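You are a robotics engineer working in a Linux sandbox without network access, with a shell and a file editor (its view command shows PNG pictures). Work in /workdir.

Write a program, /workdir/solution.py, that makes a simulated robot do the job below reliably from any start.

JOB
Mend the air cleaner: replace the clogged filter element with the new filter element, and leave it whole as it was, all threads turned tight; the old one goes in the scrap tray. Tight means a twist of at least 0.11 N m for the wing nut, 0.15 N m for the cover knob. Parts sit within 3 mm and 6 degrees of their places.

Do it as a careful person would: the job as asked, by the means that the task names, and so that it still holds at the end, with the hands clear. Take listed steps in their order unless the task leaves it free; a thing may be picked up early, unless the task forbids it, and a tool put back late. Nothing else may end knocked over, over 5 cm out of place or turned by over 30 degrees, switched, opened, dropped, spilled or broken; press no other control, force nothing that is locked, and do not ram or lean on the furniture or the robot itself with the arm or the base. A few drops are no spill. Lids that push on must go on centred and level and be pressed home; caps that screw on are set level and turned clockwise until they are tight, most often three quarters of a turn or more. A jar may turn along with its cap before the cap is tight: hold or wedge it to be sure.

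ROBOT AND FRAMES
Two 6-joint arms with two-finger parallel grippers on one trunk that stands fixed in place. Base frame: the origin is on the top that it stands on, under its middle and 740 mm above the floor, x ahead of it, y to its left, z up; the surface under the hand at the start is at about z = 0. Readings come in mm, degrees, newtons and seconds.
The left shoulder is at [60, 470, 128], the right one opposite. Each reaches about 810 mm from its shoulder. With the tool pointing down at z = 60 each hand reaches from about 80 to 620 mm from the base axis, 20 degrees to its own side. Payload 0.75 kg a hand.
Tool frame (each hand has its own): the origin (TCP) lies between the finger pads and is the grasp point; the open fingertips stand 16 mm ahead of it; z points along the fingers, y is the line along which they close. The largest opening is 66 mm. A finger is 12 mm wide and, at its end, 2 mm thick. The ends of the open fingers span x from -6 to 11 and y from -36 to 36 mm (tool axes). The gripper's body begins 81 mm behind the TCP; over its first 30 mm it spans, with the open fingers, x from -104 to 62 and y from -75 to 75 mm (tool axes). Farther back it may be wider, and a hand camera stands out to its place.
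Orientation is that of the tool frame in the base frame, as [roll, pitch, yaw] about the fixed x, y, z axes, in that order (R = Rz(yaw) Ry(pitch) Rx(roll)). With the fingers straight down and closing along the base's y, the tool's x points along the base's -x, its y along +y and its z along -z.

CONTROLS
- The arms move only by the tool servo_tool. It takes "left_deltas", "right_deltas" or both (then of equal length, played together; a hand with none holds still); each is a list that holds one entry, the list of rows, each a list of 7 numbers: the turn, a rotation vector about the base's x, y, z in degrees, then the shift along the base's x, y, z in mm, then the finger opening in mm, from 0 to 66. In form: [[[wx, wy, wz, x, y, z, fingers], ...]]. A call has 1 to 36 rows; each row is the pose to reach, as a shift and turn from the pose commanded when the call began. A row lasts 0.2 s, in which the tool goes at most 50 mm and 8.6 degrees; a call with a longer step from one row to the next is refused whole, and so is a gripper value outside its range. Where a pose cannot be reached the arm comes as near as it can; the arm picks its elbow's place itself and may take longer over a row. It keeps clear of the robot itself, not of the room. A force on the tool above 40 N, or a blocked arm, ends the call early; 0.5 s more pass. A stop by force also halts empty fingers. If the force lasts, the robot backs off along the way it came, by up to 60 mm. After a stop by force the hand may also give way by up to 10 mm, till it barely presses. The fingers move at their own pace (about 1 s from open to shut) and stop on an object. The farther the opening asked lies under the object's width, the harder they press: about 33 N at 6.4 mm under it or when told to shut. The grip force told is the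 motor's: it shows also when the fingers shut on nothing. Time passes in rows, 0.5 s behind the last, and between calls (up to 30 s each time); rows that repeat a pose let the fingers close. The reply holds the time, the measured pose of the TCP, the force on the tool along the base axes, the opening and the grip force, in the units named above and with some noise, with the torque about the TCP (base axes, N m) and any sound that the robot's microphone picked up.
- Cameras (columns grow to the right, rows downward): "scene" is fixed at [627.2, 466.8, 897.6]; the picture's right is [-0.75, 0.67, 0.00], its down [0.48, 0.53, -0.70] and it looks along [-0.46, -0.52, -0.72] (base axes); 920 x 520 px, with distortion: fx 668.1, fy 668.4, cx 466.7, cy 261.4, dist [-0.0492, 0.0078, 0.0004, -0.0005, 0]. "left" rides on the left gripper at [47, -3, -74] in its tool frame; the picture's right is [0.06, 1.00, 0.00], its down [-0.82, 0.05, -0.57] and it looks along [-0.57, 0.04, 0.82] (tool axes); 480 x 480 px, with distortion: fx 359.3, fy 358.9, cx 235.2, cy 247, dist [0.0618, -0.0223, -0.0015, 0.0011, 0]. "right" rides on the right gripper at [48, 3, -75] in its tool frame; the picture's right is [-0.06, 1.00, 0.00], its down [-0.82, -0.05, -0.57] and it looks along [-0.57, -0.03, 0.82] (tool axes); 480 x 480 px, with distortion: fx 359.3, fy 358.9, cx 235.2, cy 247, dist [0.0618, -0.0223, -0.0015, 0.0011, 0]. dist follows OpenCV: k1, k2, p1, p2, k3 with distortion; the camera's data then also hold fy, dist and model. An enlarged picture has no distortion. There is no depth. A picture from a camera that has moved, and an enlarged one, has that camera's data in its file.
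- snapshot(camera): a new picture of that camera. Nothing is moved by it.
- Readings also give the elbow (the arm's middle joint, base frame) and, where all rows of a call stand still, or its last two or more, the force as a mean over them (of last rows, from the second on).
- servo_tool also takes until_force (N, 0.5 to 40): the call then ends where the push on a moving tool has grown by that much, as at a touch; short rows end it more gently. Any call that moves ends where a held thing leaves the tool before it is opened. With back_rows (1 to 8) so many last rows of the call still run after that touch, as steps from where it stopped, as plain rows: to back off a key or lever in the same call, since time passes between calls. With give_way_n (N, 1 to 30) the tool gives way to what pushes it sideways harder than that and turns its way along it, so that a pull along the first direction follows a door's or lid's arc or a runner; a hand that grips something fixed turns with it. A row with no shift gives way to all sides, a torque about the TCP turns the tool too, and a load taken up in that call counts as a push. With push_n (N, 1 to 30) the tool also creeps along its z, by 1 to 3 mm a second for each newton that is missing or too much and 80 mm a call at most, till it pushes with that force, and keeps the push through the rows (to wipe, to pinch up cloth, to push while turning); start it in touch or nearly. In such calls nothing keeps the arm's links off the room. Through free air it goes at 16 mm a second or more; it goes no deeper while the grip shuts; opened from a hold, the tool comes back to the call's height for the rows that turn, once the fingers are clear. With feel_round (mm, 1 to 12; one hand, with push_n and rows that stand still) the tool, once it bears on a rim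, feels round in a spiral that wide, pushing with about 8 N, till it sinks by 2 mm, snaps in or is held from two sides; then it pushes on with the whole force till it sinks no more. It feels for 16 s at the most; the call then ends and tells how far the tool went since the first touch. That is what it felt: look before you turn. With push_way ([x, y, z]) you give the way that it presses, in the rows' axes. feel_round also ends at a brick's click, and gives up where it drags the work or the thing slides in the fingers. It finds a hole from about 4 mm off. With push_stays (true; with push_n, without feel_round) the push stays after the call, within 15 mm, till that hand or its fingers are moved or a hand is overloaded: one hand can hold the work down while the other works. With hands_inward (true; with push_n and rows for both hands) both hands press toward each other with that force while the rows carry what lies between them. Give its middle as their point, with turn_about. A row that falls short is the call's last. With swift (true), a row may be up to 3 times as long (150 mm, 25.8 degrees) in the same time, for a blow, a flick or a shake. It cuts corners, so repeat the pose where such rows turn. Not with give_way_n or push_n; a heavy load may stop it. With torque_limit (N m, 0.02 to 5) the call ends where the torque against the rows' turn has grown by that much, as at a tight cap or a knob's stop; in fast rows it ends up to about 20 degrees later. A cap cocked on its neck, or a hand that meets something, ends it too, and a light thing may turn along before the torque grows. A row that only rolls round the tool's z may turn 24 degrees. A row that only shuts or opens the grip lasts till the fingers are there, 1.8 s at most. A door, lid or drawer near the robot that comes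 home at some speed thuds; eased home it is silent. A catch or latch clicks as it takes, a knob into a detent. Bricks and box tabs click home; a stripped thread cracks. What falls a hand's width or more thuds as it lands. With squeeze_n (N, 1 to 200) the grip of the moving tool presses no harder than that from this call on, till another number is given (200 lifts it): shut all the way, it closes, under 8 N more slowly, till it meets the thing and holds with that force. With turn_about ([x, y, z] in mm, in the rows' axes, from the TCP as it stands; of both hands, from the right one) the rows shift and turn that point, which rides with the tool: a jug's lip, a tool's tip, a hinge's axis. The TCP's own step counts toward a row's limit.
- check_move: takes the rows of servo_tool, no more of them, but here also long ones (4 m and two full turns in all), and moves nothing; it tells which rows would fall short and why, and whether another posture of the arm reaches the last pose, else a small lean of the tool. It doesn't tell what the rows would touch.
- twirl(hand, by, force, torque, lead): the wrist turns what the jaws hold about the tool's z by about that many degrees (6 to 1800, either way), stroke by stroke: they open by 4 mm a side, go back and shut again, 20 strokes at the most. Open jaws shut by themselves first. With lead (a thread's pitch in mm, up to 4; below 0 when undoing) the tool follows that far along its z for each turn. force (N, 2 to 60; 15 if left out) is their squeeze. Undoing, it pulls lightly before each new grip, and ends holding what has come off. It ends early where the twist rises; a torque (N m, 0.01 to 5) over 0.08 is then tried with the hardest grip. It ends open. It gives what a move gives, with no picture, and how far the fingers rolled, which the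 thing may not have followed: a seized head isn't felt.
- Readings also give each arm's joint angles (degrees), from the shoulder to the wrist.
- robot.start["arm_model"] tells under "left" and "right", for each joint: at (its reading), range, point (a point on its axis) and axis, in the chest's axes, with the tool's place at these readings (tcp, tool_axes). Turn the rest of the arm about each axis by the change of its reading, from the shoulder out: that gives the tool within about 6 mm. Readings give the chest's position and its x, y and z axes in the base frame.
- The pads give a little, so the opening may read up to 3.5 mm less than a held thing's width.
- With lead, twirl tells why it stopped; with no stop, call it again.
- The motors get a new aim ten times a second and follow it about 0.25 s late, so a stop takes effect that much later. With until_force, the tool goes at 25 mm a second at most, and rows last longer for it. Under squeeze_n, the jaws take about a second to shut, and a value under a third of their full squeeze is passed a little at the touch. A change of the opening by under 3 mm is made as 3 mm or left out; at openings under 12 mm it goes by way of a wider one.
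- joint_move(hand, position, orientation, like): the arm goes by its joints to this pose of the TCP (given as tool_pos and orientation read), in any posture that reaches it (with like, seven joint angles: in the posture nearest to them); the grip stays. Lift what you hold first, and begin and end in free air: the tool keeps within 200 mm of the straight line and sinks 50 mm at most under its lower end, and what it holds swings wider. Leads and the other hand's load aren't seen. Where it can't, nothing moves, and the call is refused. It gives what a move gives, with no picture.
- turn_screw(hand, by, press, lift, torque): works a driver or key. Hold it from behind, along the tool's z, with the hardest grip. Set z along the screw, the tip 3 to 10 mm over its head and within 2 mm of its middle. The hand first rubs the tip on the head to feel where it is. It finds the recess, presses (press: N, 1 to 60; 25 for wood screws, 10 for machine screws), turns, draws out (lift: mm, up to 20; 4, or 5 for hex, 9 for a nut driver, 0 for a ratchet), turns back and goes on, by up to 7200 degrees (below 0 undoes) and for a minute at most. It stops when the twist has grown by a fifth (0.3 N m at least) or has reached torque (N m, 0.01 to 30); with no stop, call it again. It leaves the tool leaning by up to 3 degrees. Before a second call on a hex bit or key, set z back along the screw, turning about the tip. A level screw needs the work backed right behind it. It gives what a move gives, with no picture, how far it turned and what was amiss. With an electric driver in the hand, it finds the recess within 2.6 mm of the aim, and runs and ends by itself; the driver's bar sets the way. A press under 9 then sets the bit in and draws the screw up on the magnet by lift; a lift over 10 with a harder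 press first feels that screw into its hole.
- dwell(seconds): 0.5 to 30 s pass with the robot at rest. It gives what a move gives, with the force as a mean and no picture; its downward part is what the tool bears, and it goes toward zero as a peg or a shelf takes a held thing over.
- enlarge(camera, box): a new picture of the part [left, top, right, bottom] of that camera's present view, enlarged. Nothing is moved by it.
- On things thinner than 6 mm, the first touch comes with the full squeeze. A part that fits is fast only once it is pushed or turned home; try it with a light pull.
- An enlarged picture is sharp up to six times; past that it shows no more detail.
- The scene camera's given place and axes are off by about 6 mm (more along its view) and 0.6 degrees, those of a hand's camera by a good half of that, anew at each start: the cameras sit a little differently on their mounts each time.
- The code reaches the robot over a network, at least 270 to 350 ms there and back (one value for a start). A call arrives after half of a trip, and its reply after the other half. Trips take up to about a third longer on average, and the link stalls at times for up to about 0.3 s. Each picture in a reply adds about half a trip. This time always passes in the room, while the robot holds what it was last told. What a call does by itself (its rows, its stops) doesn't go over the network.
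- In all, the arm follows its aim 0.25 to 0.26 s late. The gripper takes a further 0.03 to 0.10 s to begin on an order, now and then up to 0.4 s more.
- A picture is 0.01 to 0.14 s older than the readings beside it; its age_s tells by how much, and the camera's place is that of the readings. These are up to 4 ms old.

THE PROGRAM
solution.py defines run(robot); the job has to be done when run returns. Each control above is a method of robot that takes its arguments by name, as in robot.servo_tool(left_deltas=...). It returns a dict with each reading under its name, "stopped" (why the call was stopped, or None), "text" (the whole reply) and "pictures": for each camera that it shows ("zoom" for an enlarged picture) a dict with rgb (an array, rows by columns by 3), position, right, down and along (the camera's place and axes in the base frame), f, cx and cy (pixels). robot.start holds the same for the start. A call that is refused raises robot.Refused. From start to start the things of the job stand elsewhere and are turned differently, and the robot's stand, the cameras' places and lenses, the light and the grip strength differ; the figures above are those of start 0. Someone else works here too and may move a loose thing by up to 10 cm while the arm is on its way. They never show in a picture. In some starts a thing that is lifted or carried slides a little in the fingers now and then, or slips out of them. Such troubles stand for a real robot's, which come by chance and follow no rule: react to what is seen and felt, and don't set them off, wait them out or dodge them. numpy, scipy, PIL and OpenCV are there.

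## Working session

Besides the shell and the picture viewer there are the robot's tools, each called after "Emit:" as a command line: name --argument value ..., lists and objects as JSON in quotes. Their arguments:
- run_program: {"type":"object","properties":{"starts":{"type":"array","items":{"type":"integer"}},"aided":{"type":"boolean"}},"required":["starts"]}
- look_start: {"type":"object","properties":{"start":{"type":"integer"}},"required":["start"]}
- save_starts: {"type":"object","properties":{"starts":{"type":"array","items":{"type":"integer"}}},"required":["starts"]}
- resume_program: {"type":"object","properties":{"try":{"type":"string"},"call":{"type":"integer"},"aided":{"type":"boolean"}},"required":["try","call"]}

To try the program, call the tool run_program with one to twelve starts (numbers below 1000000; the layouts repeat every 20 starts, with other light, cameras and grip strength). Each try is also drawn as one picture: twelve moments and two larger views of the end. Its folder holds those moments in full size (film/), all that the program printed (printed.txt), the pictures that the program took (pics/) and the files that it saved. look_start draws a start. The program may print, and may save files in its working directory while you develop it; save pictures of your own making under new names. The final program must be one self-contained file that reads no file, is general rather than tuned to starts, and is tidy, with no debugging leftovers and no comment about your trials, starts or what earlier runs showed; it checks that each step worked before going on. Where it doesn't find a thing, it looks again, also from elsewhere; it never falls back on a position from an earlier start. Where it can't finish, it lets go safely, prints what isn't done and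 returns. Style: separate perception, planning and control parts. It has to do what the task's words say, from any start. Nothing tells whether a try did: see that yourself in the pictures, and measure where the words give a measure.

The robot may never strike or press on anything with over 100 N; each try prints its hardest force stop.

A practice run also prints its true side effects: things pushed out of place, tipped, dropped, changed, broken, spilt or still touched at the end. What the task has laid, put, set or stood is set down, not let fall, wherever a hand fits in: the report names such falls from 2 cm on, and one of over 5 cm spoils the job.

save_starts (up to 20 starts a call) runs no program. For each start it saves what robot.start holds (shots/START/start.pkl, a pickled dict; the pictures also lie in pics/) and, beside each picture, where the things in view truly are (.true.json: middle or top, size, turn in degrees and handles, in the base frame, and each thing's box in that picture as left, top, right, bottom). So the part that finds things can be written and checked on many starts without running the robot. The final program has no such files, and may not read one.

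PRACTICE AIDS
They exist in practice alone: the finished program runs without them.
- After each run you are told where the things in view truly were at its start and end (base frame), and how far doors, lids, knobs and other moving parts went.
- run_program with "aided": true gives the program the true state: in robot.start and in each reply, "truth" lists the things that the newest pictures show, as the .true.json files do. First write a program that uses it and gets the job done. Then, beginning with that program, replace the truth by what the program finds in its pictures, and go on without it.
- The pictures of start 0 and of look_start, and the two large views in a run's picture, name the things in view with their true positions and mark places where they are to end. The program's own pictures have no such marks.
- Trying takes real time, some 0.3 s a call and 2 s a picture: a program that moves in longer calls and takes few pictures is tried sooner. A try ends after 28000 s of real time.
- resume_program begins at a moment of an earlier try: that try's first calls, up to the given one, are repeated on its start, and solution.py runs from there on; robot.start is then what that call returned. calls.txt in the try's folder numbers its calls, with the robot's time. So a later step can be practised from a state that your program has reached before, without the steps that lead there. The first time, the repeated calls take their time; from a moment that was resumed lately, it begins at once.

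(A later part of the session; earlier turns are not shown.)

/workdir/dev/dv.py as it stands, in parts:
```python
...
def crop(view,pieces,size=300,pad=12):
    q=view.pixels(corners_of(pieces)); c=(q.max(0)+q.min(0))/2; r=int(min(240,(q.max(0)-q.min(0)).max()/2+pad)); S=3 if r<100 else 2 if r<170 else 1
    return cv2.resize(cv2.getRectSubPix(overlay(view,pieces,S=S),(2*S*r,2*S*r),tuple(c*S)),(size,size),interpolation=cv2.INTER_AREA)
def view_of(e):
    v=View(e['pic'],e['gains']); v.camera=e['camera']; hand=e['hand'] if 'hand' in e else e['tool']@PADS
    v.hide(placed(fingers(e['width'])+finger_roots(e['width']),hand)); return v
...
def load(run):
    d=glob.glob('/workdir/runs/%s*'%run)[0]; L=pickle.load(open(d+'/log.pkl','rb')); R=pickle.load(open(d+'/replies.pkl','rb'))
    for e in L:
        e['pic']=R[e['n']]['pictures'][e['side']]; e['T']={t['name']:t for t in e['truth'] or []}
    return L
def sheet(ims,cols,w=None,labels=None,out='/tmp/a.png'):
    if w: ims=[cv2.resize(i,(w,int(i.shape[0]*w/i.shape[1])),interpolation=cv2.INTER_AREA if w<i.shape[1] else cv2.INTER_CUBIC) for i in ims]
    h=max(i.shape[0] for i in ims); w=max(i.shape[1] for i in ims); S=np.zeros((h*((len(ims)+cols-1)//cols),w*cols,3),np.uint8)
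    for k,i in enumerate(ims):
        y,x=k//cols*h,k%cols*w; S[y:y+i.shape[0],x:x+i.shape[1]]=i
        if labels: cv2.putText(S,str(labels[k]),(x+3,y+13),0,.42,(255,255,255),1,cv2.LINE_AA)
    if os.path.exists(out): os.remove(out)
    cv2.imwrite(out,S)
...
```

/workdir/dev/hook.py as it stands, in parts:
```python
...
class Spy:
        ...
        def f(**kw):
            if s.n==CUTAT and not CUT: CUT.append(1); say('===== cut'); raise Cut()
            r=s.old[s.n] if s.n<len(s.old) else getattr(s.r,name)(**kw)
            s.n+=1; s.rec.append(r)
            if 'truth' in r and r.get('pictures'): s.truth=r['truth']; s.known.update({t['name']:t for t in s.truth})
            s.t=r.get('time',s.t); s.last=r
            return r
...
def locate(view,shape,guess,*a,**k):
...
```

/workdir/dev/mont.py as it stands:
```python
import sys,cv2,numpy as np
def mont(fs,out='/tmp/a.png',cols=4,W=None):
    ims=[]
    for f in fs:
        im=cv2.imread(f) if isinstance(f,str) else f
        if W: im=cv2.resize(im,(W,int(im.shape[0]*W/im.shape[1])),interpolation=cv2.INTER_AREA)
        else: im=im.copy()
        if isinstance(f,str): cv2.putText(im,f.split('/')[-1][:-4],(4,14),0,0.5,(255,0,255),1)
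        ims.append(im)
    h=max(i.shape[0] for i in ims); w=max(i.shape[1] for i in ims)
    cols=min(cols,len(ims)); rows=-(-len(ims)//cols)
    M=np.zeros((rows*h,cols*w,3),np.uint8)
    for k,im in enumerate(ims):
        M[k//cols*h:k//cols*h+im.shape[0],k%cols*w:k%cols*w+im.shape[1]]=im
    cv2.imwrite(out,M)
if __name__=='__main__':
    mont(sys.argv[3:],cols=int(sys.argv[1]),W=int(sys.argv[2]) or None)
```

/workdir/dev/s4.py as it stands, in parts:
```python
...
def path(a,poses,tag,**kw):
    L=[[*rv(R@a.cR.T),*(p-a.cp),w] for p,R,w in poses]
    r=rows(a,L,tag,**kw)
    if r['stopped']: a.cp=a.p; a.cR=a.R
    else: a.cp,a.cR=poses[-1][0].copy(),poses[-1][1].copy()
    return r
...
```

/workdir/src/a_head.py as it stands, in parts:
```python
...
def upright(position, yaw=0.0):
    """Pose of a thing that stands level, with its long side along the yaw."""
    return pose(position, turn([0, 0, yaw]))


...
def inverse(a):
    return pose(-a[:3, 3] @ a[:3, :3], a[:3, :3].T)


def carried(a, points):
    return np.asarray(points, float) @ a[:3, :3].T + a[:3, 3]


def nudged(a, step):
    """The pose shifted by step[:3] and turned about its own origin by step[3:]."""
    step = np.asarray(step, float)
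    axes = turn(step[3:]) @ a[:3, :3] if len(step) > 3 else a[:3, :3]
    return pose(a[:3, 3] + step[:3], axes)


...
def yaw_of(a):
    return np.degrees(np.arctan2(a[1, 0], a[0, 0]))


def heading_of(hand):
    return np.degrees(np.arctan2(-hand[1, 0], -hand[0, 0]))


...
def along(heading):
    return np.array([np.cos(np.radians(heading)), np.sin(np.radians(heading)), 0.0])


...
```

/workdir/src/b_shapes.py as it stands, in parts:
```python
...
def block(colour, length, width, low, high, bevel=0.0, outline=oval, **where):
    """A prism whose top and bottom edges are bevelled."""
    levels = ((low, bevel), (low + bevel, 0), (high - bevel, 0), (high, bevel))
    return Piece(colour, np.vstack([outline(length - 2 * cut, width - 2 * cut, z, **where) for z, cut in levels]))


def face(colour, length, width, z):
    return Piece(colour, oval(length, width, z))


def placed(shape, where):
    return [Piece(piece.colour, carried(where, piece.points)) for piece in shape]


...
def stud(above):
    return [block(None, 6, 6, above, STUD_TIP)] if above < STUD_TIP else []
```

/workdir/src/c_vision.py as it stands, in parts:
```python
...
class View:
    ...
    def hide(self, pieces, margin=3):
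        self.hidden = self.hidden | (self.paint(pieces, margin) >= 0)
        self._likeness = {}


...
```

View /tmp/a.png

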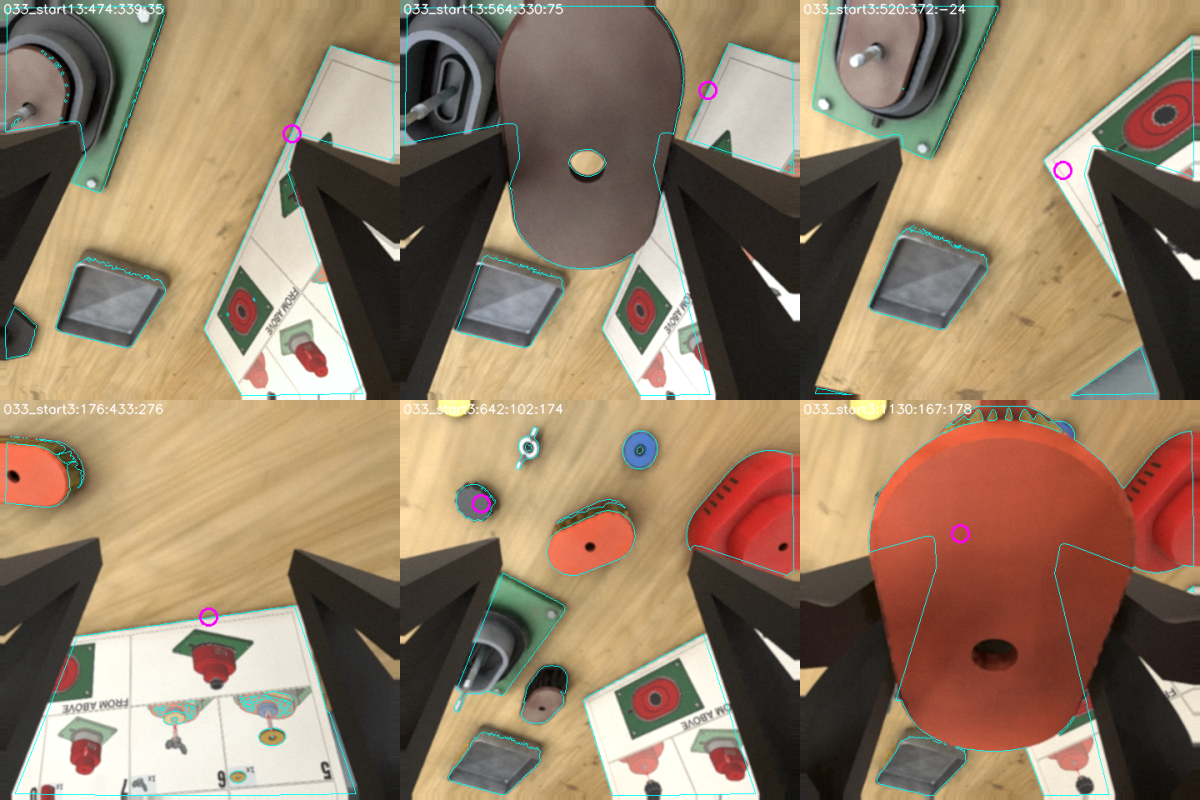

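```bash
cd /workdir; python3 - <<'EOF'
import re,glob
for d in sorted(glob.glob('runs/03[03]_start*')):
    step=None; prev=None; out={}
    for l in open(d+'/dev.txt'):
        m=re.match(r'=== STEP (\w+) (.*) call',l)
        if m: step=m[2] if m[1]=='install' else None; prev=None
        m=re.match(r'(\d+) t\d+ . glide<slide_on\S* \[([^\]]*)\] h\S+ tl(\S+) lag \[[^\]]*\] F \[([^\]]*)\]',l)
        if m and step:
            z=float(m[2].split()[2]); F=int(m[4].split()[2])
            if F>7: out.setdefault(step,[]).append('%.0f(F%d,t%s)'%(z,F,m[3]))
    print(d[5:],'|'.join(k.split()[0][:4]+k.split()[-1][:2]+' '+' '.join(v[:7]) for k,v in out.items()))
EOF
```

```text
030_start0 newel 86(F9,t6.8) 88(F9,t9.3) 83(F9,t9.3) 81(F10,t10.1) 89(F12,t12.8) 86(F13,t14.1) 86(F8,t14.9)
030_start13 
030_start2 newel 76(F10,t0.9)|sealwa 88(F13,t1.9)|widewa 104(F10,t1.0) 96(F14,t2.6)|wingnu 110(F10,t0.8)|coveco 112(F15,t0.9) 112(F10,t1.8) 108(F12,t2.7) 108(F12,t5.7) 111(F15,t13.0) 124(F13,t41.6) 105(F14,t2.4)|covekn 137(F16,t0.9)
030_start6 newel 77(F8,t1.6) 77(F11,t1.5)|sealwa 88(F8,t1.3)|widewa 96(F9,t1.8)|wingnu 109(F8,t3.6)|coveco 105(F10,t2.2)|covekn 136(F14,t1.2)
033_start0 newel 76(F12,t0.0)|sealwa 88(F11,t0.1)|widewa 95(F11,t0.3)|wingnu 110(F8,t0.5)|coveco 103(F12,t0.4)|covekn 137(F11,t0.3)
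033_start13 newel 76(F12,t1.2)|sealwa 104(F12,t0.0) 104(F8,t0.5) 104(F15,t0.6) 104(F15,t0.8) 105(F9,t0.6) 88(F11,t3.6)|widewa 96(F14,t0.8)|wingnu 108(F13,t0.9)|coveco 104(F11,t0.1)|covekn 136(F13,t0.4)
033_start14 newel 77(F12,t0.5)|sealwa 103(F12,t0.8) 87(F13,t0.8)|widewa 96(F10,t0.1)|wingnu 108(F10,t0.7)|coveco 102(F10,t0.2)|covekn 136(F14,t0.3)
033_start2 newel 102(F14,t1.2) 94(F11,t13.5) 102(F8,t2.1) 84(F8,t2.6) 82(F10,t2.8) 83(F12,t1.9) 82(F8,t2.5)|sealwa 88(F9,t0.8)|widewa 96(F9,t0.5)|wingnu 112(F14,t0.2)|coveco 105(F8,t0.2) 105(F12,t0.4)|covekn 136(F8,t0.2) 136(F12,t0.3)
033_start3 newel 97(F8,t1.0) 67(F10,t2.5) 102(F10,t2.2) 70(F8,t1.2) 73(F9,t2.4) 127(F10,t0.1) 127(F10,t1.3)
033_start5 
033_start7 
033_start8 newel 107(F10,t0.2) 104(F10,t13.6) 88(F8,t0.1)
```

```bash
cd /workdir/dev; cat > t_el.py <<'EOF'
from dv import *
data=[]
for d in sorted(glob.glob('/workdir/runs/033_start*')):
    try: L=load(os.path.basename(d)); C=pickle.load(open(d+'/bench.pkl','rb'))['cleaner']
    except Exception as ex: continue
    k0={}
    for e in L:
        for name,guess,P,q,a,k in e['seen'][-1:]:
            by=e['by'].split('<')[0]; t=e['T'].get(name)
            if 'element' not in name or by not in('see_held','see_on_bench','see_on_stud') or not t or q[1]<.75 or t.get('tilt',0)>1 or e['side']!=L[43-5]['side'] and 0: continue
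            k0[name,by]=k0.get((name,by),0)+1
            if k0[name,by]>2: continue
            v=view_of(e)
            if by=='see_on_stud': v.hide(placed(stud(72),C))
            data.append((name[:3],by,v,P,e,t))
print(len(data))
def test(L,W,z0,z1,b):
    out={}
    for n,by,v,P,e,t in data:
        sh=[block(None,83,45,0,z0),block('brown' if n=='clo' else 'orange',L,W,z0,z1,b)]
        g=upright(P[:3,3],yaw_of(P)); g[2,3]=t['centre'][2]-23
        r=locate(v,sh,g,4,0,(3,3,3,.3,.3,2)); c=carried(inverse(e['frame']),carried(r.pose,[0,0,23]))-t['centre']
        h=heading_of(e['hand']); out.setdefault((n,by),[]).append([c@along(h),c@along(h+90),c[2],r.support])
    print((L,W,z0,z1,b))
    for k,x in sorted(out.items()): print('  ',k,len(x),np.mean(x,0),np.std(x,0))
for p in eval(sys.argv[1]): test(*p)
EOF
python3 t_el.py "[(83.5,45.6,41,46,.9),(83,45,41,46,.9),(83,45,42,46,.9)]"
```

```text
33
(83.5, 45.6, 41, 46, 0.9)
   ('clo', 'see_held') 7 [-0.04 -0.79 -1.49  0.93] [1.9  0.84 0.83 0.07]
   ('clo', 'see_on_stud') 12 [-1.24 -0.24 -0.97  0.92] [0.49 0.47 0.66 0.05]
   ('new', 'see_held') 12 [-0.95 -0.31 -1.38  0.93] [0.33 0.33 0.6  0.04]
   ('new', 'see_on_stud') 2 [-0.79 -0.44 -1.2   0.9 ] [0.01 0.1  0.06 0.02]
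(83, 45, 41, 46, 0.9)
   ('clo', 'see_held') 7 [-0.39 -0.78 -0.64  0.95] [1.91 0.85 0.84 0.05]
   ('clo', 'see_on_stud') 12 [-1.55 -0.27 -0.03  0.91] [0.52 0.47 0.72 0.04]
   ('new', 'see_held') 12 [-1.3  -0.33 -0.51  0.94] [0.33 0.34 0.58 0.04]
   ('new', 'see_on_stud') 2 [-1.21 -0.5  -0.23  0.91] [0.03 0.12 0.18 0.02]
(83, 45, 42, 46, 0.9)
   ('clo', 'see_held') 7 [-0.39 -0.78 -0.64  0.95] [1.91 0.85 0.83 0.05]
   ('clo', 'see_on_stud') 12 [-1.56 -0.27 -0.04  0.91] [0.52 0.47 0.73 0.04]
   ('new', 'see_held') 12 [-1.3  -0.33 -0.51  0.94] [0.33 0.34 0.58 0.04]
   ('new', 'see_on_stud') 2 [-1.22 -0.5  -0.23  0.91] [0.02 0.12 0.18 0.02]
```

```bash
cd /workdir/dev; cat > t_sl.py <<'EOF'
from dv import *
data=[]
for d in sorted(glob.glob('/workdir/runs/03[03]_start*')):
    try: L=load(os.path.basename(d)); C=pickle.load(open(d+'/bench.pkl','rb'))['cleaner']
    except Exception as ex: continue
    for e in L:
        for name,guess,P,q,a,k in e['seen'][-1:]:
            t=e['T'].get(name)
            if name!='foam sleeve' or not t: continue
            v=view_of(e); v.hide(placed(stud(26),C)); data.append((d[-10:],v,P,e,t,C,q))
print(len(data))
def test(L,W,l,w,show=0):
    out=[];ims=[]
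    for n,v,P,e,t,C,q in data:
        sh=[block(None,L,W,0,34),face('pale',L,W,34),face('not pale',l,w,34)]
        r=locate(v,sh,nudged(C,[0,0,26]),16,0,(5,5,.5,.3,.3,4)); c=carried(inverse(e['frame']),carried(r.pose,[0,0,17]))-t['centre']
        h=heading_of(e['hand']); out.append([c@along(h),c@along(h+90),c[2],r.support])
        if show: print(n,np.array(out[-1]),'off',carried(e['frame'],t['centre'])[:2]-C[:2,3],t['yaw']); ims.append(crop(v,placed(sh,r.pose),300))
    print((L,W,l,w),np.mean(out,0),np.std(out,0))
    if show: sheet(ims[::2][:8],4)
for p in eval(sys.argv[1]): test(*p)
EOF
python3 t_sl.py "[(96.5,58.3,86,47.5),(96,58,86,47.5),(96,58,85,47),(96,58,86,48,1)]"
```

```text
21
(96.5, 58.3, 86, 47.5) [-0.57 -0.04 -0.65  0.88] [0.43 0.53 0.33 0.06]
(96, 58, 86, 47.5) [-0.63 -0.03 -0.4   0.87] [0.43 0.54 0.32 0.06]
(96, 58, 85, 47) [-1.08 -0.09  0.33  0.88] [0.43 0.54 0.32 0.05]
030_start0 [-0.17 -0.15 -0.87  0.93] off [-0.01  3.  ] 90.0
030_start0 [-1.02 -0.33 -1.06  0.9 ] off [-8.02  4.98] 93.0
030_start0 [-0.81 -0.8  -0.94  0.93] off [-9.02  6.97] 88.0
030_start0 [-0.14 -0.61 -0.97  0.95] off [-10.02   6.97] 88.0
030_start2 [ 0.21  0.55 -0.61  0.74] off [0. 0.] 90.0
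030_start6 [-1.15  0.38 -1.05  0.86] off [0. 0.] -90.0
033_start0 [-0.44 -0.   -0.79  0.88] off [ 0. -0.] 90.0
33_start13 [-0.48 -0.21 -0.39  0.87] off [0. 0.] -90.0
33_start14 [-0.09 -0.13 -1.05  0.83] off [ 0. -0.] 90.0
033_start2 [-0.    1.14 -0.58  0.77] off [ 1.01 -2.  ] 90.0
033_start2 [-0.33  0.96 -0.49  0.71] off [ 0. -1.] 90.0
033_start2 [-0.44  1.15 -0.46  0.78] off [ 1. -1.] 91.0
033_start3 [-0.75 -0.39 -0.07  0.9 ] off [0. 0.] -90.0
033_start3 [-0.81 -0.14 -0.14  0.88] off [0. 0.] -90.0
033_start3 [-1.14 -0.13 -0.43  0.86] off [ 2.02 -1.98] -92.0
033_start3 [-1.35  0.4  -0.28  0.88] off [ 3.03 -2.97] -93.0
033_start3 [-0.97 -0.32 -0.33  0.86] off [ 4.06 -5.96] -93.0
033_start3 [-0.34  0.29 -0.38  0.84] off [ 4.08 -7.96] -94.0
033_start8 [-0.54 -0.61 -0.92  0.86] off [-0.  2.] -89.0
033_start8 [-0.3  -0.48 -0.71  0.86] off [-0.  2.] -89.0
033_start8 [-0.26 -0.25 -0.72  0.97] off [-4.01  8.99] -90.0
(96, 58, 86, 48) [-0.54  0.02 -0.63  0.86] [0.41 0.55 0.3  0.06]
```

View /tmp/a.png

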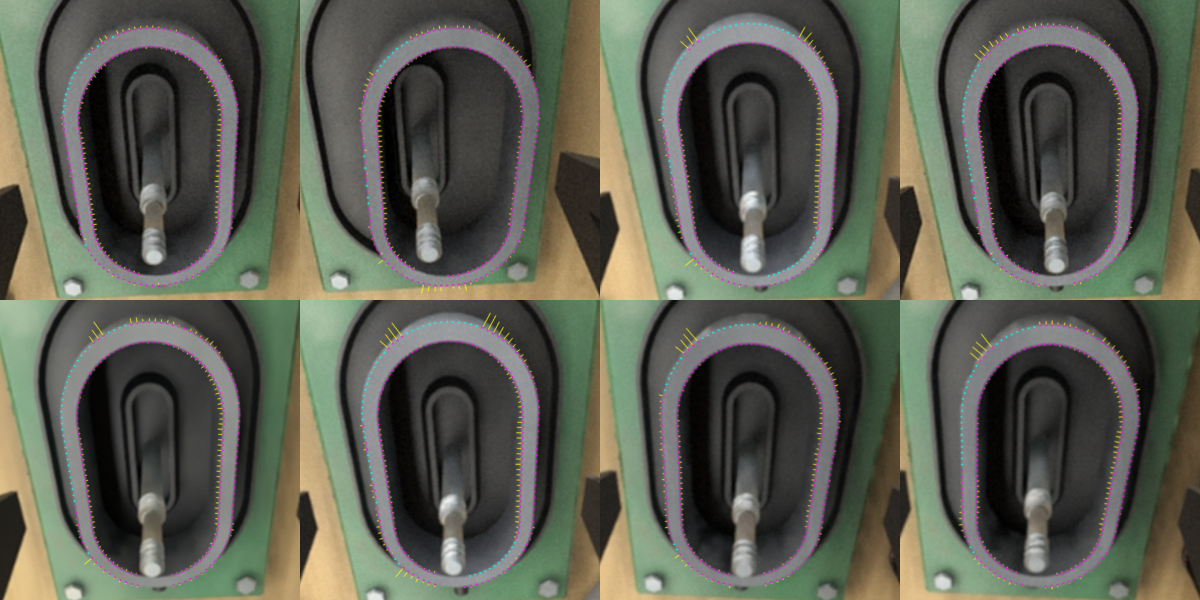

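```bash
cd /workdir && ls src dev && wc -l src/* && cat src/a_head.py src/b_shapes.py
```

```text
dev:
build.sh
dv.py
e.py
e1.py
e2.py
geo.py
hook.py
kin.py
lg.sh
lib0.py
m_job.py
m_survey.py
mont.py
plate0.py
replay.py
s4.py
show.sh
t_band.py
t_clean.py
t_el.py
t_err.py
t_err2.py
t_est.py
t_find.py
t_fing.py
t_fing2.py
t_fric.py
t_gl.py
t_map.py
t_nut.py
t_plot.py
t_rec.py
t_res.py
t_see.py
t_shape.py
t_sl.py
t_st.py
t_sur.py
x1.py
x10.py
x11.py
x2.py
x3.py
x4.py
x5.py
x6.py
x7.py
x8.py
x9.py

src:
a_head.py
b_shapes.py
c_vision.py
d_plan.py
e_chain.py
f_arm.py
g_job.py
z_run.py
   94 src/a_head.py
  138 src/b_shapes.py
  329 src/c_vision.py
  115 src/d_plan.py
   47 src/e_chain.py
  293 src/f_arm.py
  543 src/g_job.py
   10 src/z_run.py
 1569 total
"""Replace the clogged filter element of an air cleaner with a two-armed robot.

Lengths are in mm and angles in degrees. Poses are 4 x 4 matrices.
"""
from collections import namedtuple

import cv2
import numpy as np
from scipy.optimize import least_squares
from scipy.spatial.transform import Rotation


class Trouble(Exception):
    """A step could not be done."""


# ======================================================================
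# Geometry
# ======================================================================

def turn(vector):
    """Rotation matrix of a rotation vector."""
    return cv2.Rodrigues(np.radians(np.asarray(vector, float)))[0]


def turn_vector(matrix):
    return Rotation.from_matrix(matrix).as_rotvec(degrees=True)


def axes_of(directions):
    """Rotation matrix with these three rounded directions as its columns."""
    return Rotation.from_matrix(np.array(directions, float).T).as_matrix()


def pose(position=(0, 0, 0), axes=None):
    result = np.eye(4)
    result[:3, 3] = position
    if axes is not None:
        result[:3, :3] = axes
    return result


def upright(position, yaw=0.0):
    """Pose of a thing that stands level, with its long side along the yaw."""
    return pose(position, turn([0, 0, yaw]))


def downward(position, heading):
    """Hand pose with the fingers straight down and the camera looking along the heading."""
    return pose(position, turn([0, 0, heading]) @ np.diag([-1.0, 1.0, -1.0]))


def inverse(a):
    return pose(-a[:3, 3] @ a[:3, :3], a[:3, :3].T)


def carried(a, points):
    return np.asarray(points, float) @ a[:3, :3].T + a[:3, 3]


def nudged(a, step):
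    """The pose shifted by step[:3] and turned about its own origin by step[3:]."""
    step = np.asarray(step, float)
    axes = turn(step[3:]) @ a[:3, :3] if len(step) > 3 else a[:3, :3]
    return pose(a[:3, 3] + step[:3], axes)


def gap(a, b):
    """The step that takes pose a to pose b."""
    return np.r_[b[:3, 3] - a[:3, 3], turn_vector(b[:3, :3] @ a[:3, :3].T)]


def yaw_of(a):
    return np.degrees(np.arctan2(a[1, 0], a[0, 0]))


def heading_of(hand):
    return np.degrees(np.arctan2(-hand[1, 0], -hand[0, 0]))


def tilt_of(a):
    return np.degrees(np.arccos(min(1.0, abs(a[2, 2]))))


def wrapped(angle, period=360.0):
    return (angle + period / 2) % period - period / 2


def along(heading):
    return np.array([np.cos(np.radians(heading)), np.sin(np.radians(heading)), 0.0])


def norm(vector):
    return float(np.linalg.norm(vector))


# ======================================================================
# Shapes of the things: convex pieces, listed from the bottom up, with the
# origin under the middle and x along the long side. A piece without a
# colour only hides what lies behind it.
# ======================================================================

Piece = namedtuple("Piece", "colour points")


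def oval(length, width, z, centre=(0, 0)):
    """Level outline with half-round ends; a circle if length and width are equal."""
    angles = np.radians(np.r_[np.linspace(-90, 90, 17), np.linspace(90, 270, 17)])
    ends = np.repeat([1, -1], 17) * (length - width) / 2
    return np.c_[centre[0] + ends + width / 2 * np.cos(angles),
                 centre[1] + width / 2 * np.sin(angles), np.full(34, float(z))]


def oblong(length, width, z):
    return np.array([[i * length / 2, j * width / 2, z] for i, j in ((1, 1), (-1, 1), (-1, -1), (1, -1))], float)


def block(colour, length, width, low, high, bevel=0.0, outline=oval, **where):
    """A prism whose top and bottom edges are bevelled."""
    levels = ((low, bevel), (low + bevel, 0), (high - bevel, 0), (high, bevel))
    return Piece(colour, np.vstack([outline(length - 2 * cut, width - 2 * cut, z, **where) for z, cut in levels]))


def face(colour, length, width, z):
    return Piece(colour, oval(length, width, z))


def placed(shape, where):
    return [Piece(piece.colour, carried(where, piece.points)) for piece in shape]


def plain(shape):
    return [Piece(None, piece.points) for piece in shape]


def corners_of(shape):
    return np.vstack([piece.points for piece in shape])


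def mirrored(piece, axis):
    return [piece, Piece(piece.colour, piece.points * (1 - 2 * np.eye(3)[axis]))]


def fingers(opening):
    """Both fingers in the hand's axes."""
    corners = np.array([[x, y, 16.2] for x in (5.7, -4.2) for y in (-0.1, 1.6)]
                       + [[x, y, -54] for x in (21.1, -25.5) for y in (4.9, 28.2)])
    return mirrored(Piece("black", corners + [0, opening / 2, 0]), 1)


def finger_roots(opening):
    corners = np.array([[x, y, z] for x in (24, -30) for y in (22, 60) for z in (-44, -60)])
    return mirrored(Piece(None, corners + [0, opening / 2, 0]), 1)


def element(colour):
    return [block(None, 83, 45, 0, 41), block(colour, 83.5, 45.6, 41, 46, 0.9)]


def star_knob():
    levels = ((15.8, 4.4), (17.4, 7), (17.4, 18.4), (14.3, 22))
    return [block("dark grey", 18, 18, 0, 6)] + [
        Piece("dark grey", np.array([radius * along(phase + angle) + [0, 0, z]
                                     for radius, z in levels for angle in range(0, 360, 60)])) for phase in (0, 30)]


def wing_nut():
    """Its upright faces mirror what lies around, so only those that look up have a colour."""
    crest = [(4.5, 7.8), (13, 17.3), (17.7, 17.3)]
    sides, top = (np.array([[x, y, z] for x, z in profile for y in (-1.4, 1.4)])
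                  for profile in (crest + [(19, 12), (7, 1)], crest))
    return ([block(None, 15.8, 15.8, 0, 7.8)] + mirrored(Piece(None, sides), 0)
            + [face("grey", 15.8, 15.8, 7.8), face("not grey", 8.8, 8.8, 7.8)] + mirrored(Piece("grey", top), 0))


PLATE = [block("green", 190, 120, 0, 10, 0.5, oblong)] + [
    block("grey", 8.7, 8.7, 10, 16.5, 0.8, centre=(i * 83.1, j * 48.1)) for i in (1, -1) for j in (1, -1)
] + [block(None, 127, 84, 10, 30)]
STUD_TIP = 117.0
TRAY_FLOOR = 4.0


class Thing:
    """period is the turn after which it looks the same (0 if it is round); colour is what it is sought by."""

    def __init__(self, name, shape, period, colour=None):
        self.name, self.shape, self.period = name, shape, period
        self.height = corners_of(shape)[:, 2].max()
        self.colour = colour or next((piece.colour for piece in shape if piece.colour), None)


class Part(Thing):
    """A loose part of the cleaner.

    seat: the height of its underside on the cleaner; bore: how far above that its hole meets the stud;
    hold: the height of the hand above its underside; width, opening, squeeze: how it is gripped.
    """

    def __init__(self, name, shape, period, seat, bore, hold, width, opening, squeeze=200):
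        super().__init__(name, shape, period)
        self.seat, self.bore, self.hold = seat, bore, hold
        self.width, self.opening, self.squeeze = width, opening, squeeze
        self.bulky = width > 40  # the fingers line up with its sides, and it blocks the hand's view


KNOB = Part("cover knob", star_knob(), 30, seat=110, bore=0, hold=21, width=33, opening=50)
COVER = Part("cover", [block("red", 118.2, 76, 3, 49), block("red", 67.6, 52.6, 45, 84, 3.3)], 180,
             seat=26, bore=80, hold=78, width=51.5, opening=66)
NUT = Part("wing nut", wing_nut(), 180, seat=84, bore=0, hold=18.4, width=15, opening=50)
WASHER = Part("wide washer", [block("yellow", 34, 34, 0, 4, 0.5)], 0,
              seat=80, bore=0, hold=15, width=34, opening=52)
SEAL = Part("sealing washer", [block("blue", 27.5, 27.5, 0, 8, 0.9)], 0,
            seat=72, bore=0, hold=18.2, width=27, opening=44, squeeze=10)
OLD_ELEMENT = Part("clogged filter element", element("brown"), 180,
                   seat=26, bore=42, hold=53.5, width=44.6, opening=54, squeeze=12)
NEW_ELEMENT = Part("new filter element", element("orange"), 180,
                   seat=26, bore=42, hold=53.5, width=44.6, opening=54, squeeze=12)
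PARTS = (KNOB, COVER, NUT, WASHER, SEAL, OLD_ELEMENT, NEW_ELEMENT)
TIGHT = {NUT: 0.11, KNOB: 0.15}  # N m
PITCH, THREAD_LENGTH = 1.05, 6.8

SLEEVE = Thing("foam sleeve", [block(None, 96.5, 58.3, 0, 34), face("pale", 96.5, 58.3, 34),
                               face("not pale", 86, 47.5, 34)], 180)
CLEANER = Thing("air cleaner", PLATE + placed(COVER.shape, pose([0, 0, COVER.seat]))
                + placed(KNOB.shape, pose([0, 0, KNOB.seat])), 180, "red")
TRAY = Thing("scrap tray", [block(None, 160, 120, 0, 30, 0, oblong), Piece("grey", oblong(158, 118, 30))], 180)
POST = Thing("post", [block(None, 90, 90, 0, 500)], 0)
RESERVED = Thing("room for the old element", plain(OLD_ELEMENT.shape), 180)


def stud(above):
    return [block(None, 6, 6, above, STUD_TIP)] if above < STUD_TIP else []
```

```bash
cd /workdir && cat src/c_vision.py
```

```text
# ======================================================================
# Perception: pictures, colours and outline fits
# ======================================================================

WOOD = np.array([200.0, 170.0, 122.0])


def ramp(value, zero, one):
    return np.clip((value - zero) / (one - zero), 0, 1)


def likeness(rgb, colour):
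    """How much white-balanced pixels look like one of the named colours, from 0 to 1."""
    if colour.startswith("not "):
        return 1 - likeness(rgb, colour[4:])
    red, green, blue = np.moveaxis(np.maximum(rgb, 0) + 4.0, -1, 0)
    warm, cool = np.log(red / green), np.log(blue / green)
    if colour == "wood":
        return ramp(warm, 0.0, 0.06) * ramp(warm, 0.45, 0.35) * ramp(cool, -0.14, -0.22) * ramp(green, 40, 60)
    if colour == "pale":
        return ramp(blue, 60, 130) * ramp(cool, -0.24, -0.12)
    if colour == "green":
        return ramp(warm, 0.0, -0.14) * ramp(cool, 0.15, 0.0)
    if colour == "red":
        return ramp(warm, 0.42, 0.62) * ramp(cool + 0.1 * warm, -0.34, -0.2)
    if colour == "orange":
        return ramp(warm, 0.38, 0.55) * ramp(cool, -0.12, -0.26) * ramp(red, 70, 110)
    if colour == "brown":
        return ramp(warm, 0.08, 0.18) * ramp(cool, -0.27, -0.17) * ramp(red, 200, 160)
    if colour == "yellow":
        return ramp(cool, -0.44, -0.58) * ramp(warm, 0.5, 0.35)
    if colour == "blue":
        return ramp(cool, 0.2, 0.4)
    if colour == "grey":
        return ramp(cool, -0.24, -0.12) * ramp(cool, 0.35, 0.25) * ramp(np.abs(warm), 0.2, 0.1)
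    if colour == "dark grey":
        dark = np.maximum(ramp(red, 90, 70), ramp(red, 160, 120) * ramp(cool, -0.26, -0.14))
        return dark * ramp(warm, 0.55, 0.35) * ramp(warm, -0.25, -0.12)
    if colour == "black":
        return ramp(red, 125, 85) * ramp(warm, 0.6, 0.4) * ramp(warm, -0.25, -0.12)
    raise ValueError(colour)


class View:
    """A picture without lens distortion, balanced on the colour of the bench.

    camera is the pose that it was taken from and hidden marks the pixels that show nothing of use.
    """

    def __init__(self, picture, gains=None):
        self.focal = np.array([picture["f"], picture.get("fy", picture["f"])], float)
        self.centre = np.array([picture["cx"], picture["cy"]], float)
        self.camera = pose(picture["position"], axes_of([picture["right"], picture["down"], picture["along"]]))
        rgb = np.asarray(picture["rgb"], np.float32)
        self.size = np.array(rgb.shape[1::-1])
        self.hidden = np.zeros(rgb.shape[:2], bool)
        if np.any(picture.get("dist", 0)):
            lens = np.array([[self.focal[0], 0, self.centre[0]], [0, self.focal[1], self.centre[1]], [0, 0, 1]])
            x, y = cv2.initUndistortRectifyMap(lens, np.array(picture["dist"], float), None, lens,
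                                               tuple(self.size), cv2.CV_32FC1)
            rgb = cv2.remap(rgb, x, y, cv2.INTER_CUBIC, borderMode=cv2.BORDER_REPLICATE)
            self.hidden = (x < 0) | (y < 0) | (x > self.size[0] - 1) | (y > self.size[1] - 1)
        self.gains = self._balance(rgb, gains)
        self.rgb = rgb * self.gains.astype(np.float32)
        self._likeness = {}

    @staticmethod
    def _balance(rgb, earlier):
        pixels = np.maximum(rgb[::3, ::3].reshape(-1, 3), 1)
        warm, cool = np.log(pixels[:, 0] / pixels[:, 1]), np.log(pixels[:, 2] / pixels[:, 1])
        wood = (warm > 0.03) & (warm < 0.32) & (cool < -0.17) & (cool > -0.55) & (pixels[:, 1] > 80)
        if wood.mean() < 0.08:
            return np.ones(3) if earlier is None else earlier
        return WOOD / np.median(pixels[wood], axis=0)

    def likeness(self, colour):
        if colour not in self._likeness:
            self._likeness[colour] = likeness(self.rgb, colour).astype(np.float32) * ~self.hidden
        return self._likeness[colour]

    def pixels(self, points):
        """Where points show."""
        points = (np.atleast_2d(points) - self.camera[:3, 3]) @ self.camera[:3, :3]
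        return np.clip(points[:, :2] / np.maximum(points[:, 2:], 1.0) * self.focal + self.centre, -2000, 2000)

    def on_level(self, pixels, z):
        """The points at height z that the pixels show."""
        pixels = np.atleast_2d(pixels)
        rays = np.c_[(pixels - self.centre) / self.focal, np.ones(len(pixels))] @ self.camera[:3, :3].T
        return self.camera[:3, 3] + rays * ((z - self.camera[2, 3]) / np.minimum(rays[:, 2], -1e-3))[:, None]

    def scale(self, point):
        """Pixels for one mm at a point."""
        return self.focal[0] / max(1.0, (point - self.camera[:3, 3]) @ self.camera[:3, 2])

    def paint(self, pieces, margin=0, box=None):
        """Picture of the number of the piece that each pixel shows, with -1 for none."""
        low, high = (np.zeros(2, int), self.size) if box is None else box
        canvas = np.full((high - low)[::-1], -1, np.int16)
        for number, piece in enumerate(pieces):
            hull = cv2.convexHull(np.round((self.pixels(piece.points) - low) * 8).astype(np.int32))
            cv2.fillConvexPoly(canvas, hull, number, shift=3)
            if margin:
                cv2.polylines(canvas, [hull], True, number, 2 * margin, shift=3)
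        return canvas

    def share(self, pieces):
        """How much of the coloured pieces is in view."""
        points = corners_of([piece for piece in pieces if piece.colour])
        area = cv2.contourArea(cv2.convexHull(self.pixels(points).astype(np.float32)))
        return min(1.0, np.sum((self.paint([Piece(None, points)]) >= 0) & ~self.hidden) / max(area, 1.0))

    def hide(self, pieces, margin=3):
        self.hidden = self.hidden | (self.paint(pieces, margin) >= 0)
        self._likeness = {}


Edges = namedtuple("Edges", "piece start end share normal pixel")
Fit = namedtuple("Fit", "values support error count")


def visible_edges(view, pieces):
    """Points along the outlines of the coloured pieces where two colours should meet."""
    canvas = view.paint(pieces)
    canvas[view.hidden] = len(pieces)
    canvas = np.pad(canvas, 1, constant_values=len(pieces))
    colours = np.array([piece.colour or "" for piece in pieces] + ["hidden", "bench"])
    found = []
    for number in np.flatnonzero(colours[:-2] != ""):
        corners = view.pixels(pieces[number].points)
        start = cv2.convexHull(corners.astype(np.float32), returnPoints=False)[:, 0]
        end = np.roll(start, -1)
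        sides = corners[end] - corners[start]
        lengths = np.maximum(np.linalg.norm(sides, axis=1), 1e-6)
        marks = np.r_[0, np.cumsum(lengths)]
        spots = np.arange(0, marks[-1] - 0.01, np.clip(marks[-1] / 120, 2, 6))
        side = np.searchsorted(marks, spots, side="right") - 1
        share = (spots - marks[side]) / lengths[side]
        normal = sides[side][:, ::-1] * [1, -1] / lengths[side][:, None]
        pixel = corners[start[side]] + sides[side] * share[:, None]
        keep = np.ones(len(spots), bool)
        for offset in (-3, -1.5, 1.5, 3.5):
            x, y = np.clip(np.round(pixel + normal * offset).astype(int) + 1, 0, view.size + 1).T
            shown = canvas[y, x]
            same = colours[shown] == pieces[number].colour
            keep &= same if offset < 0 else ~same & (shown < number)
        found.append([column[keep] for column in
                      (np.full(len(spots), number), start[side], end[side], share, normal, pixel)])
    return Edges(*(np.concatenate(column) for column in zip(*found)))


def edge_offsets(view, pieces, edges, reach):
    """How far along its normal each edge point truly lies; NaN where no such edge shows."""
    steps = np.arange(-reach - 4, reach + 4.01, 0.5)
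    lines = edges.pixel[:, None] + edges.normal[:, None] * steps[:, None]
    sideways = (edges.normal[:, ::-1] * [1, -1])[:, None]
    profile = np.mean([cv2.remap(view.rgb, (lines + k * sideways).astype(np.float32), None, cv2.INTER_LINEAR,
                                 borderMode=cv2.BORDER_REPLICATE) for k in (-1, 0, 1)], axis=0)
    inside = np.zeros(profile.shape[:2])
    for number in np.unique(edges.piece):
        rows = edges.piece == number
        inside[rows] = likeness(profile[rows], pieces[number].colour)
    total = np.cumsum(inside, axis=1)
    middle = np.arange(8, len(steps) - 8)
    contrast = (total[:, middle - 1] - total[:, middle - 7] - total[:, middle + 6] + total[:, middle]) / 6
    best = np.argmax(contrast - 0.25 * (steps[middle] / reach) ** 2, axis=1)
    rows = np.arange(len(best))
    window = profile[rows[:, None], middle[best][:, None] + np.arange(-5, 6)]
    change = window[:, 0] - window[:, -1]
    share = np.einsum("nkc,nc->nk", window - window[:, -1:], change) / (np.sum(change ** 2, axis=1)[:, None] + 1)
    offset = steps[middle[best]] + (np.clip(share, 0, 1).sum(axis=1) - 5.5) / 2
    return np.where(contrast[rows, best] > 0.4, offset, np.nan)


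def fit_outlines(view, scene, spread, reaches, start=None):
    """Find the values for which the pieces scene(values) match the picture.

    spread is the expected size of each value and reaches are the search widths of the rounds in pixels.
    """
    spread = np.asarray(spread, float)
    values = np.zeros(len(spread)) if start is None else np.array(start, float)
    result = Fit(values, 0.0, np.inf, 0)
    for reach in reaches:
        pieces = scene(values)
        edges = visible_edges(view, pieces)
        if len(edges.piece) < 12:
            return Fit(values, 0.0, np.inf, 0)
        offsets = edge_offsets(view, pieces, edges, reach)
        seen = np.isfinite(offsets)
        if seen.sum() < 10:
            return Fit(values, 0.0, np.inf, 0)
        first = np.cumsum([0] + [len(piece.points) for piece in pieces])[edges.piece]

        def outward(trial):
            corners = view.pixels(corners_of(scene(trial)))
            share = edges.share[:, None]
            pixel = corners[first + edges.start] * (1 - share) + corners[first + edges.end] * share
            return np.sum((pixel - edges.pixel) * edges.normal, axis=1)[seen]

        slopes = np.array([outward(values + 0.05 * step) / 0.05 for step in np.eye(len(values))]).T
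        step, misses = np.zeros(len(values)), offsets[seen]
        for scale in np.geomspace(reach, 0.25 + reach / 8, 6):
            weights = 1 / (1 + (misses / scale) ** 2) ** 2
            normal = slopes.T * weights @ slopes + np.diag(spread ** -2)
            step = np.linalg.solve(normal, slopes.T * weights @ offsets[seen] - values / spread ** 2)
            misses = offsets[seen] - slopes @ step
        values = values + step
        close = np.abs(misses) < 1.5
        result = Fit(values, float(close.sum() / len(seen)), float(np.median(np.abs(misses))), int(close.sum()))
    return result


def window(image, low, high):
    """A part of an image, black beyond its borders."""
    shift = np.array([[1.0, 0, -low[0]], [0, 1, -low[1]]])
    return cv2.warpAffine(image, shift, tuple(int(size) for size in high - low), flags=cv2.INTER_NEAREST)


Match = namedtuple("Match", "merit contrast shift")


def best_match(view, pieces, reach):
    """The pixel shift at which the pieces' colours stand out best from their surroundings.

    The contrast is 1 at best. For the merit, what is hidden counts neither for nor against.
    """
    corners = view.pixels(corners_of(pieces))
    band = int(np.clip(np.ptp(corners, axis=0).min() / 12, 3, 14))
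    low = np.maximum(corners.min(axis=0).astype(int) - band - 1, -reach - band)
    high = np.minimum(corners.max(axis=0).astype(int) + band + 2, view.size + reach + band)
    if np.any(high - low < 3):
        return Match(0.0, 0.0, np.zeros(2))
    colours = np.array([piece.colour or "" for piece in pieces] + ["bench"])
    canvas = view.paint(pieces, box=(low, high))
    seen = window((~view.hidden).astype(np.float32), low - reach, high + reach)

    def total(image, mask):
        return cv2.matchTemplate(image, mask.astype(np.float32), cv2.TM_CCORR)

    gain, shown, area = np.zeros((2 * reach + 1,) * 2), np.zeros((2 * reach + 1,) * 2), 1
    for colour in sorted({name for name in colours[:-1] if name and not name.startswith("not ")}):
        inside = (colours == colour)[canvas]
        around = (cv2.dilate(inside.astype(np.uint8), np.ones((2 * band + 1,) * 2)) > 0) & ~inside
        around &= (colours != "")[canvas]
        like = window(view.likeness(colour), low - reach, high + reach)
        visible = total(seen, inside)
        gain += total(like, inside) - visible * total(like, around) / (total(seen, around) + 5)
        shown += visible
        area += inside.sum()
    merit = (gain - 0.4 * shown) / area
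    best = np.unravel_index(np.argmax(merit), merit.shape)
    return Match(merit[best], float(gain[best] / max(shown[best], 0.3 * area)), np.array(best[::-1], float) - reach)


Sighting = namedtuple("Sighting", "pose contrast support share")
RESTING = (5, 5, 1, 0.3, 0.3, 6)


def middle_of(shape):
    """The point on the shape's axis at the height of what shows of it."""
    return np.array([0, 0, corners_of([piece for piece in shape if piece.colour])[:, 2].mean()])


def locate(view, shape, guess, radius, period=0, spread=RESTING):
    """Sighting of a shape within radius of the guess, and at any turn within the period.

    It is first shifted on its level till the colours agree. Then its outline is fitted, with
    spread as the doubt in its pose along and about its own axes.
    """
    middle = pose(middle_of(shape))
    shape, where = placed(shape, inverse(middle)), guess @ middle
    step = min(period / 6, 12)
    coarse = np.arange(-period / 2, period / 2, step) if period else [0]
    for yaws, within in ((coarse, radius), (step * np.array([-0.6, -0.3, 0, 0.3, 0.6]) if period else [0], radius / 4)):
        reach = int(min(within * view.scale(where[:3, 3]), 150)) + 2
        trials = [where @ upright([0, 0, 0], yaw) for yaw in yaws]
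        match, where = max(((best_match(view, placed(shape, trial), reach), trial) for trial in trials),
                           key=lambda pair: pair[0].merit)
        if match.contrast < 0.3:
            return Sighting(guess, match.contrast, 0.0, 0.0)
        where[:3, 3] = view.on_level(view.pixels(where[:3, 3]) + match.shift, where[2, 3])[0]
    widest = np.clip(np.ptp(view.pixels(corners_of(placed(shape, where))), axis=0).max() / 16, 3, 20)
    fit = fit_outlines(view, lambda step: placed(shape, where @ pose(step[:3], turn(step[3:]))), spread,
                       np.geomspace(widest, 2, 5))
    where = where @ pose(fit.values[:3], turn(fit.values[3:]))
    pieces = placed(shape, where)
    return Sighting(where @ inverse(middle), best_match(view, pieces, 1).contrast, fit.support, view.share(pieces))


def patches(view, thing):
    """Places on the bench where a patch of a thing's colour and of about its size shows."""
    coloured = [piece for piece in thing.shape if piece.colour == thing.colour]
    middle = middle_of(coloured)
    mask = cv2.morphologyEx((view.likeness(thing.colour) > 0.5).astype(np.uint8), cv2.MORPH_CLOSE, np.ones((3, 3)))
    _, _, boxes, centres = cv2.connectedComponentsWithStats(mask)
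    found = []
    for area, centre in zip(boxes[1:, cv2.CC_STAT_AREA], centres[1:]):
        place = view.on_level(centre, middle[2])[0] - middle
        if area >= 20 and norm(place) < 650:
            if 0.25 < area / max(1, np.sum(view.paint(placed(coloured, pose(place))) >= 0)) < 2.5:
                found.append(place)
    return found


def find(view, thing, near=None, spread=RESTING):
    """The pose of a thing that stands on the bench anywhere in the view, or None."""
    places = patches(view, thing)
    if near is not None:
        places.sort(key=lambda place: norm(place - near[:3, 3]))
    radius = np.ptp(corners_of(thing.shape)[:, 1]) / 2
    for place in places[:8]:
        guess = upright(place, 0 if near is None else yaw_of(near))
        sighting = locate(view, thing.shape, guess, radius, thing.period, spread)
        if sighting.contrast > 0.65 and sighting.support > 0.7 and sighting.share > 0.8:
            return sighting.pose
    return None


def convincing(sighting):
    return sighting.contrast > 0.5 and sighting.support > 0.55


def fit_mount(view, told, opening):
    """The camera's true pose on the hand, from where the fingers show."""
    fit = fit_outlines(view, lambda step: placed(fingers(opening), view.camera @ inverse(nudged(told, step))),
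                       [3, 3, 3, 0.3, 0.3, 0.3], (25, 25, 12, 6, 3, 2))
    return nudged(told, fit.values)
```

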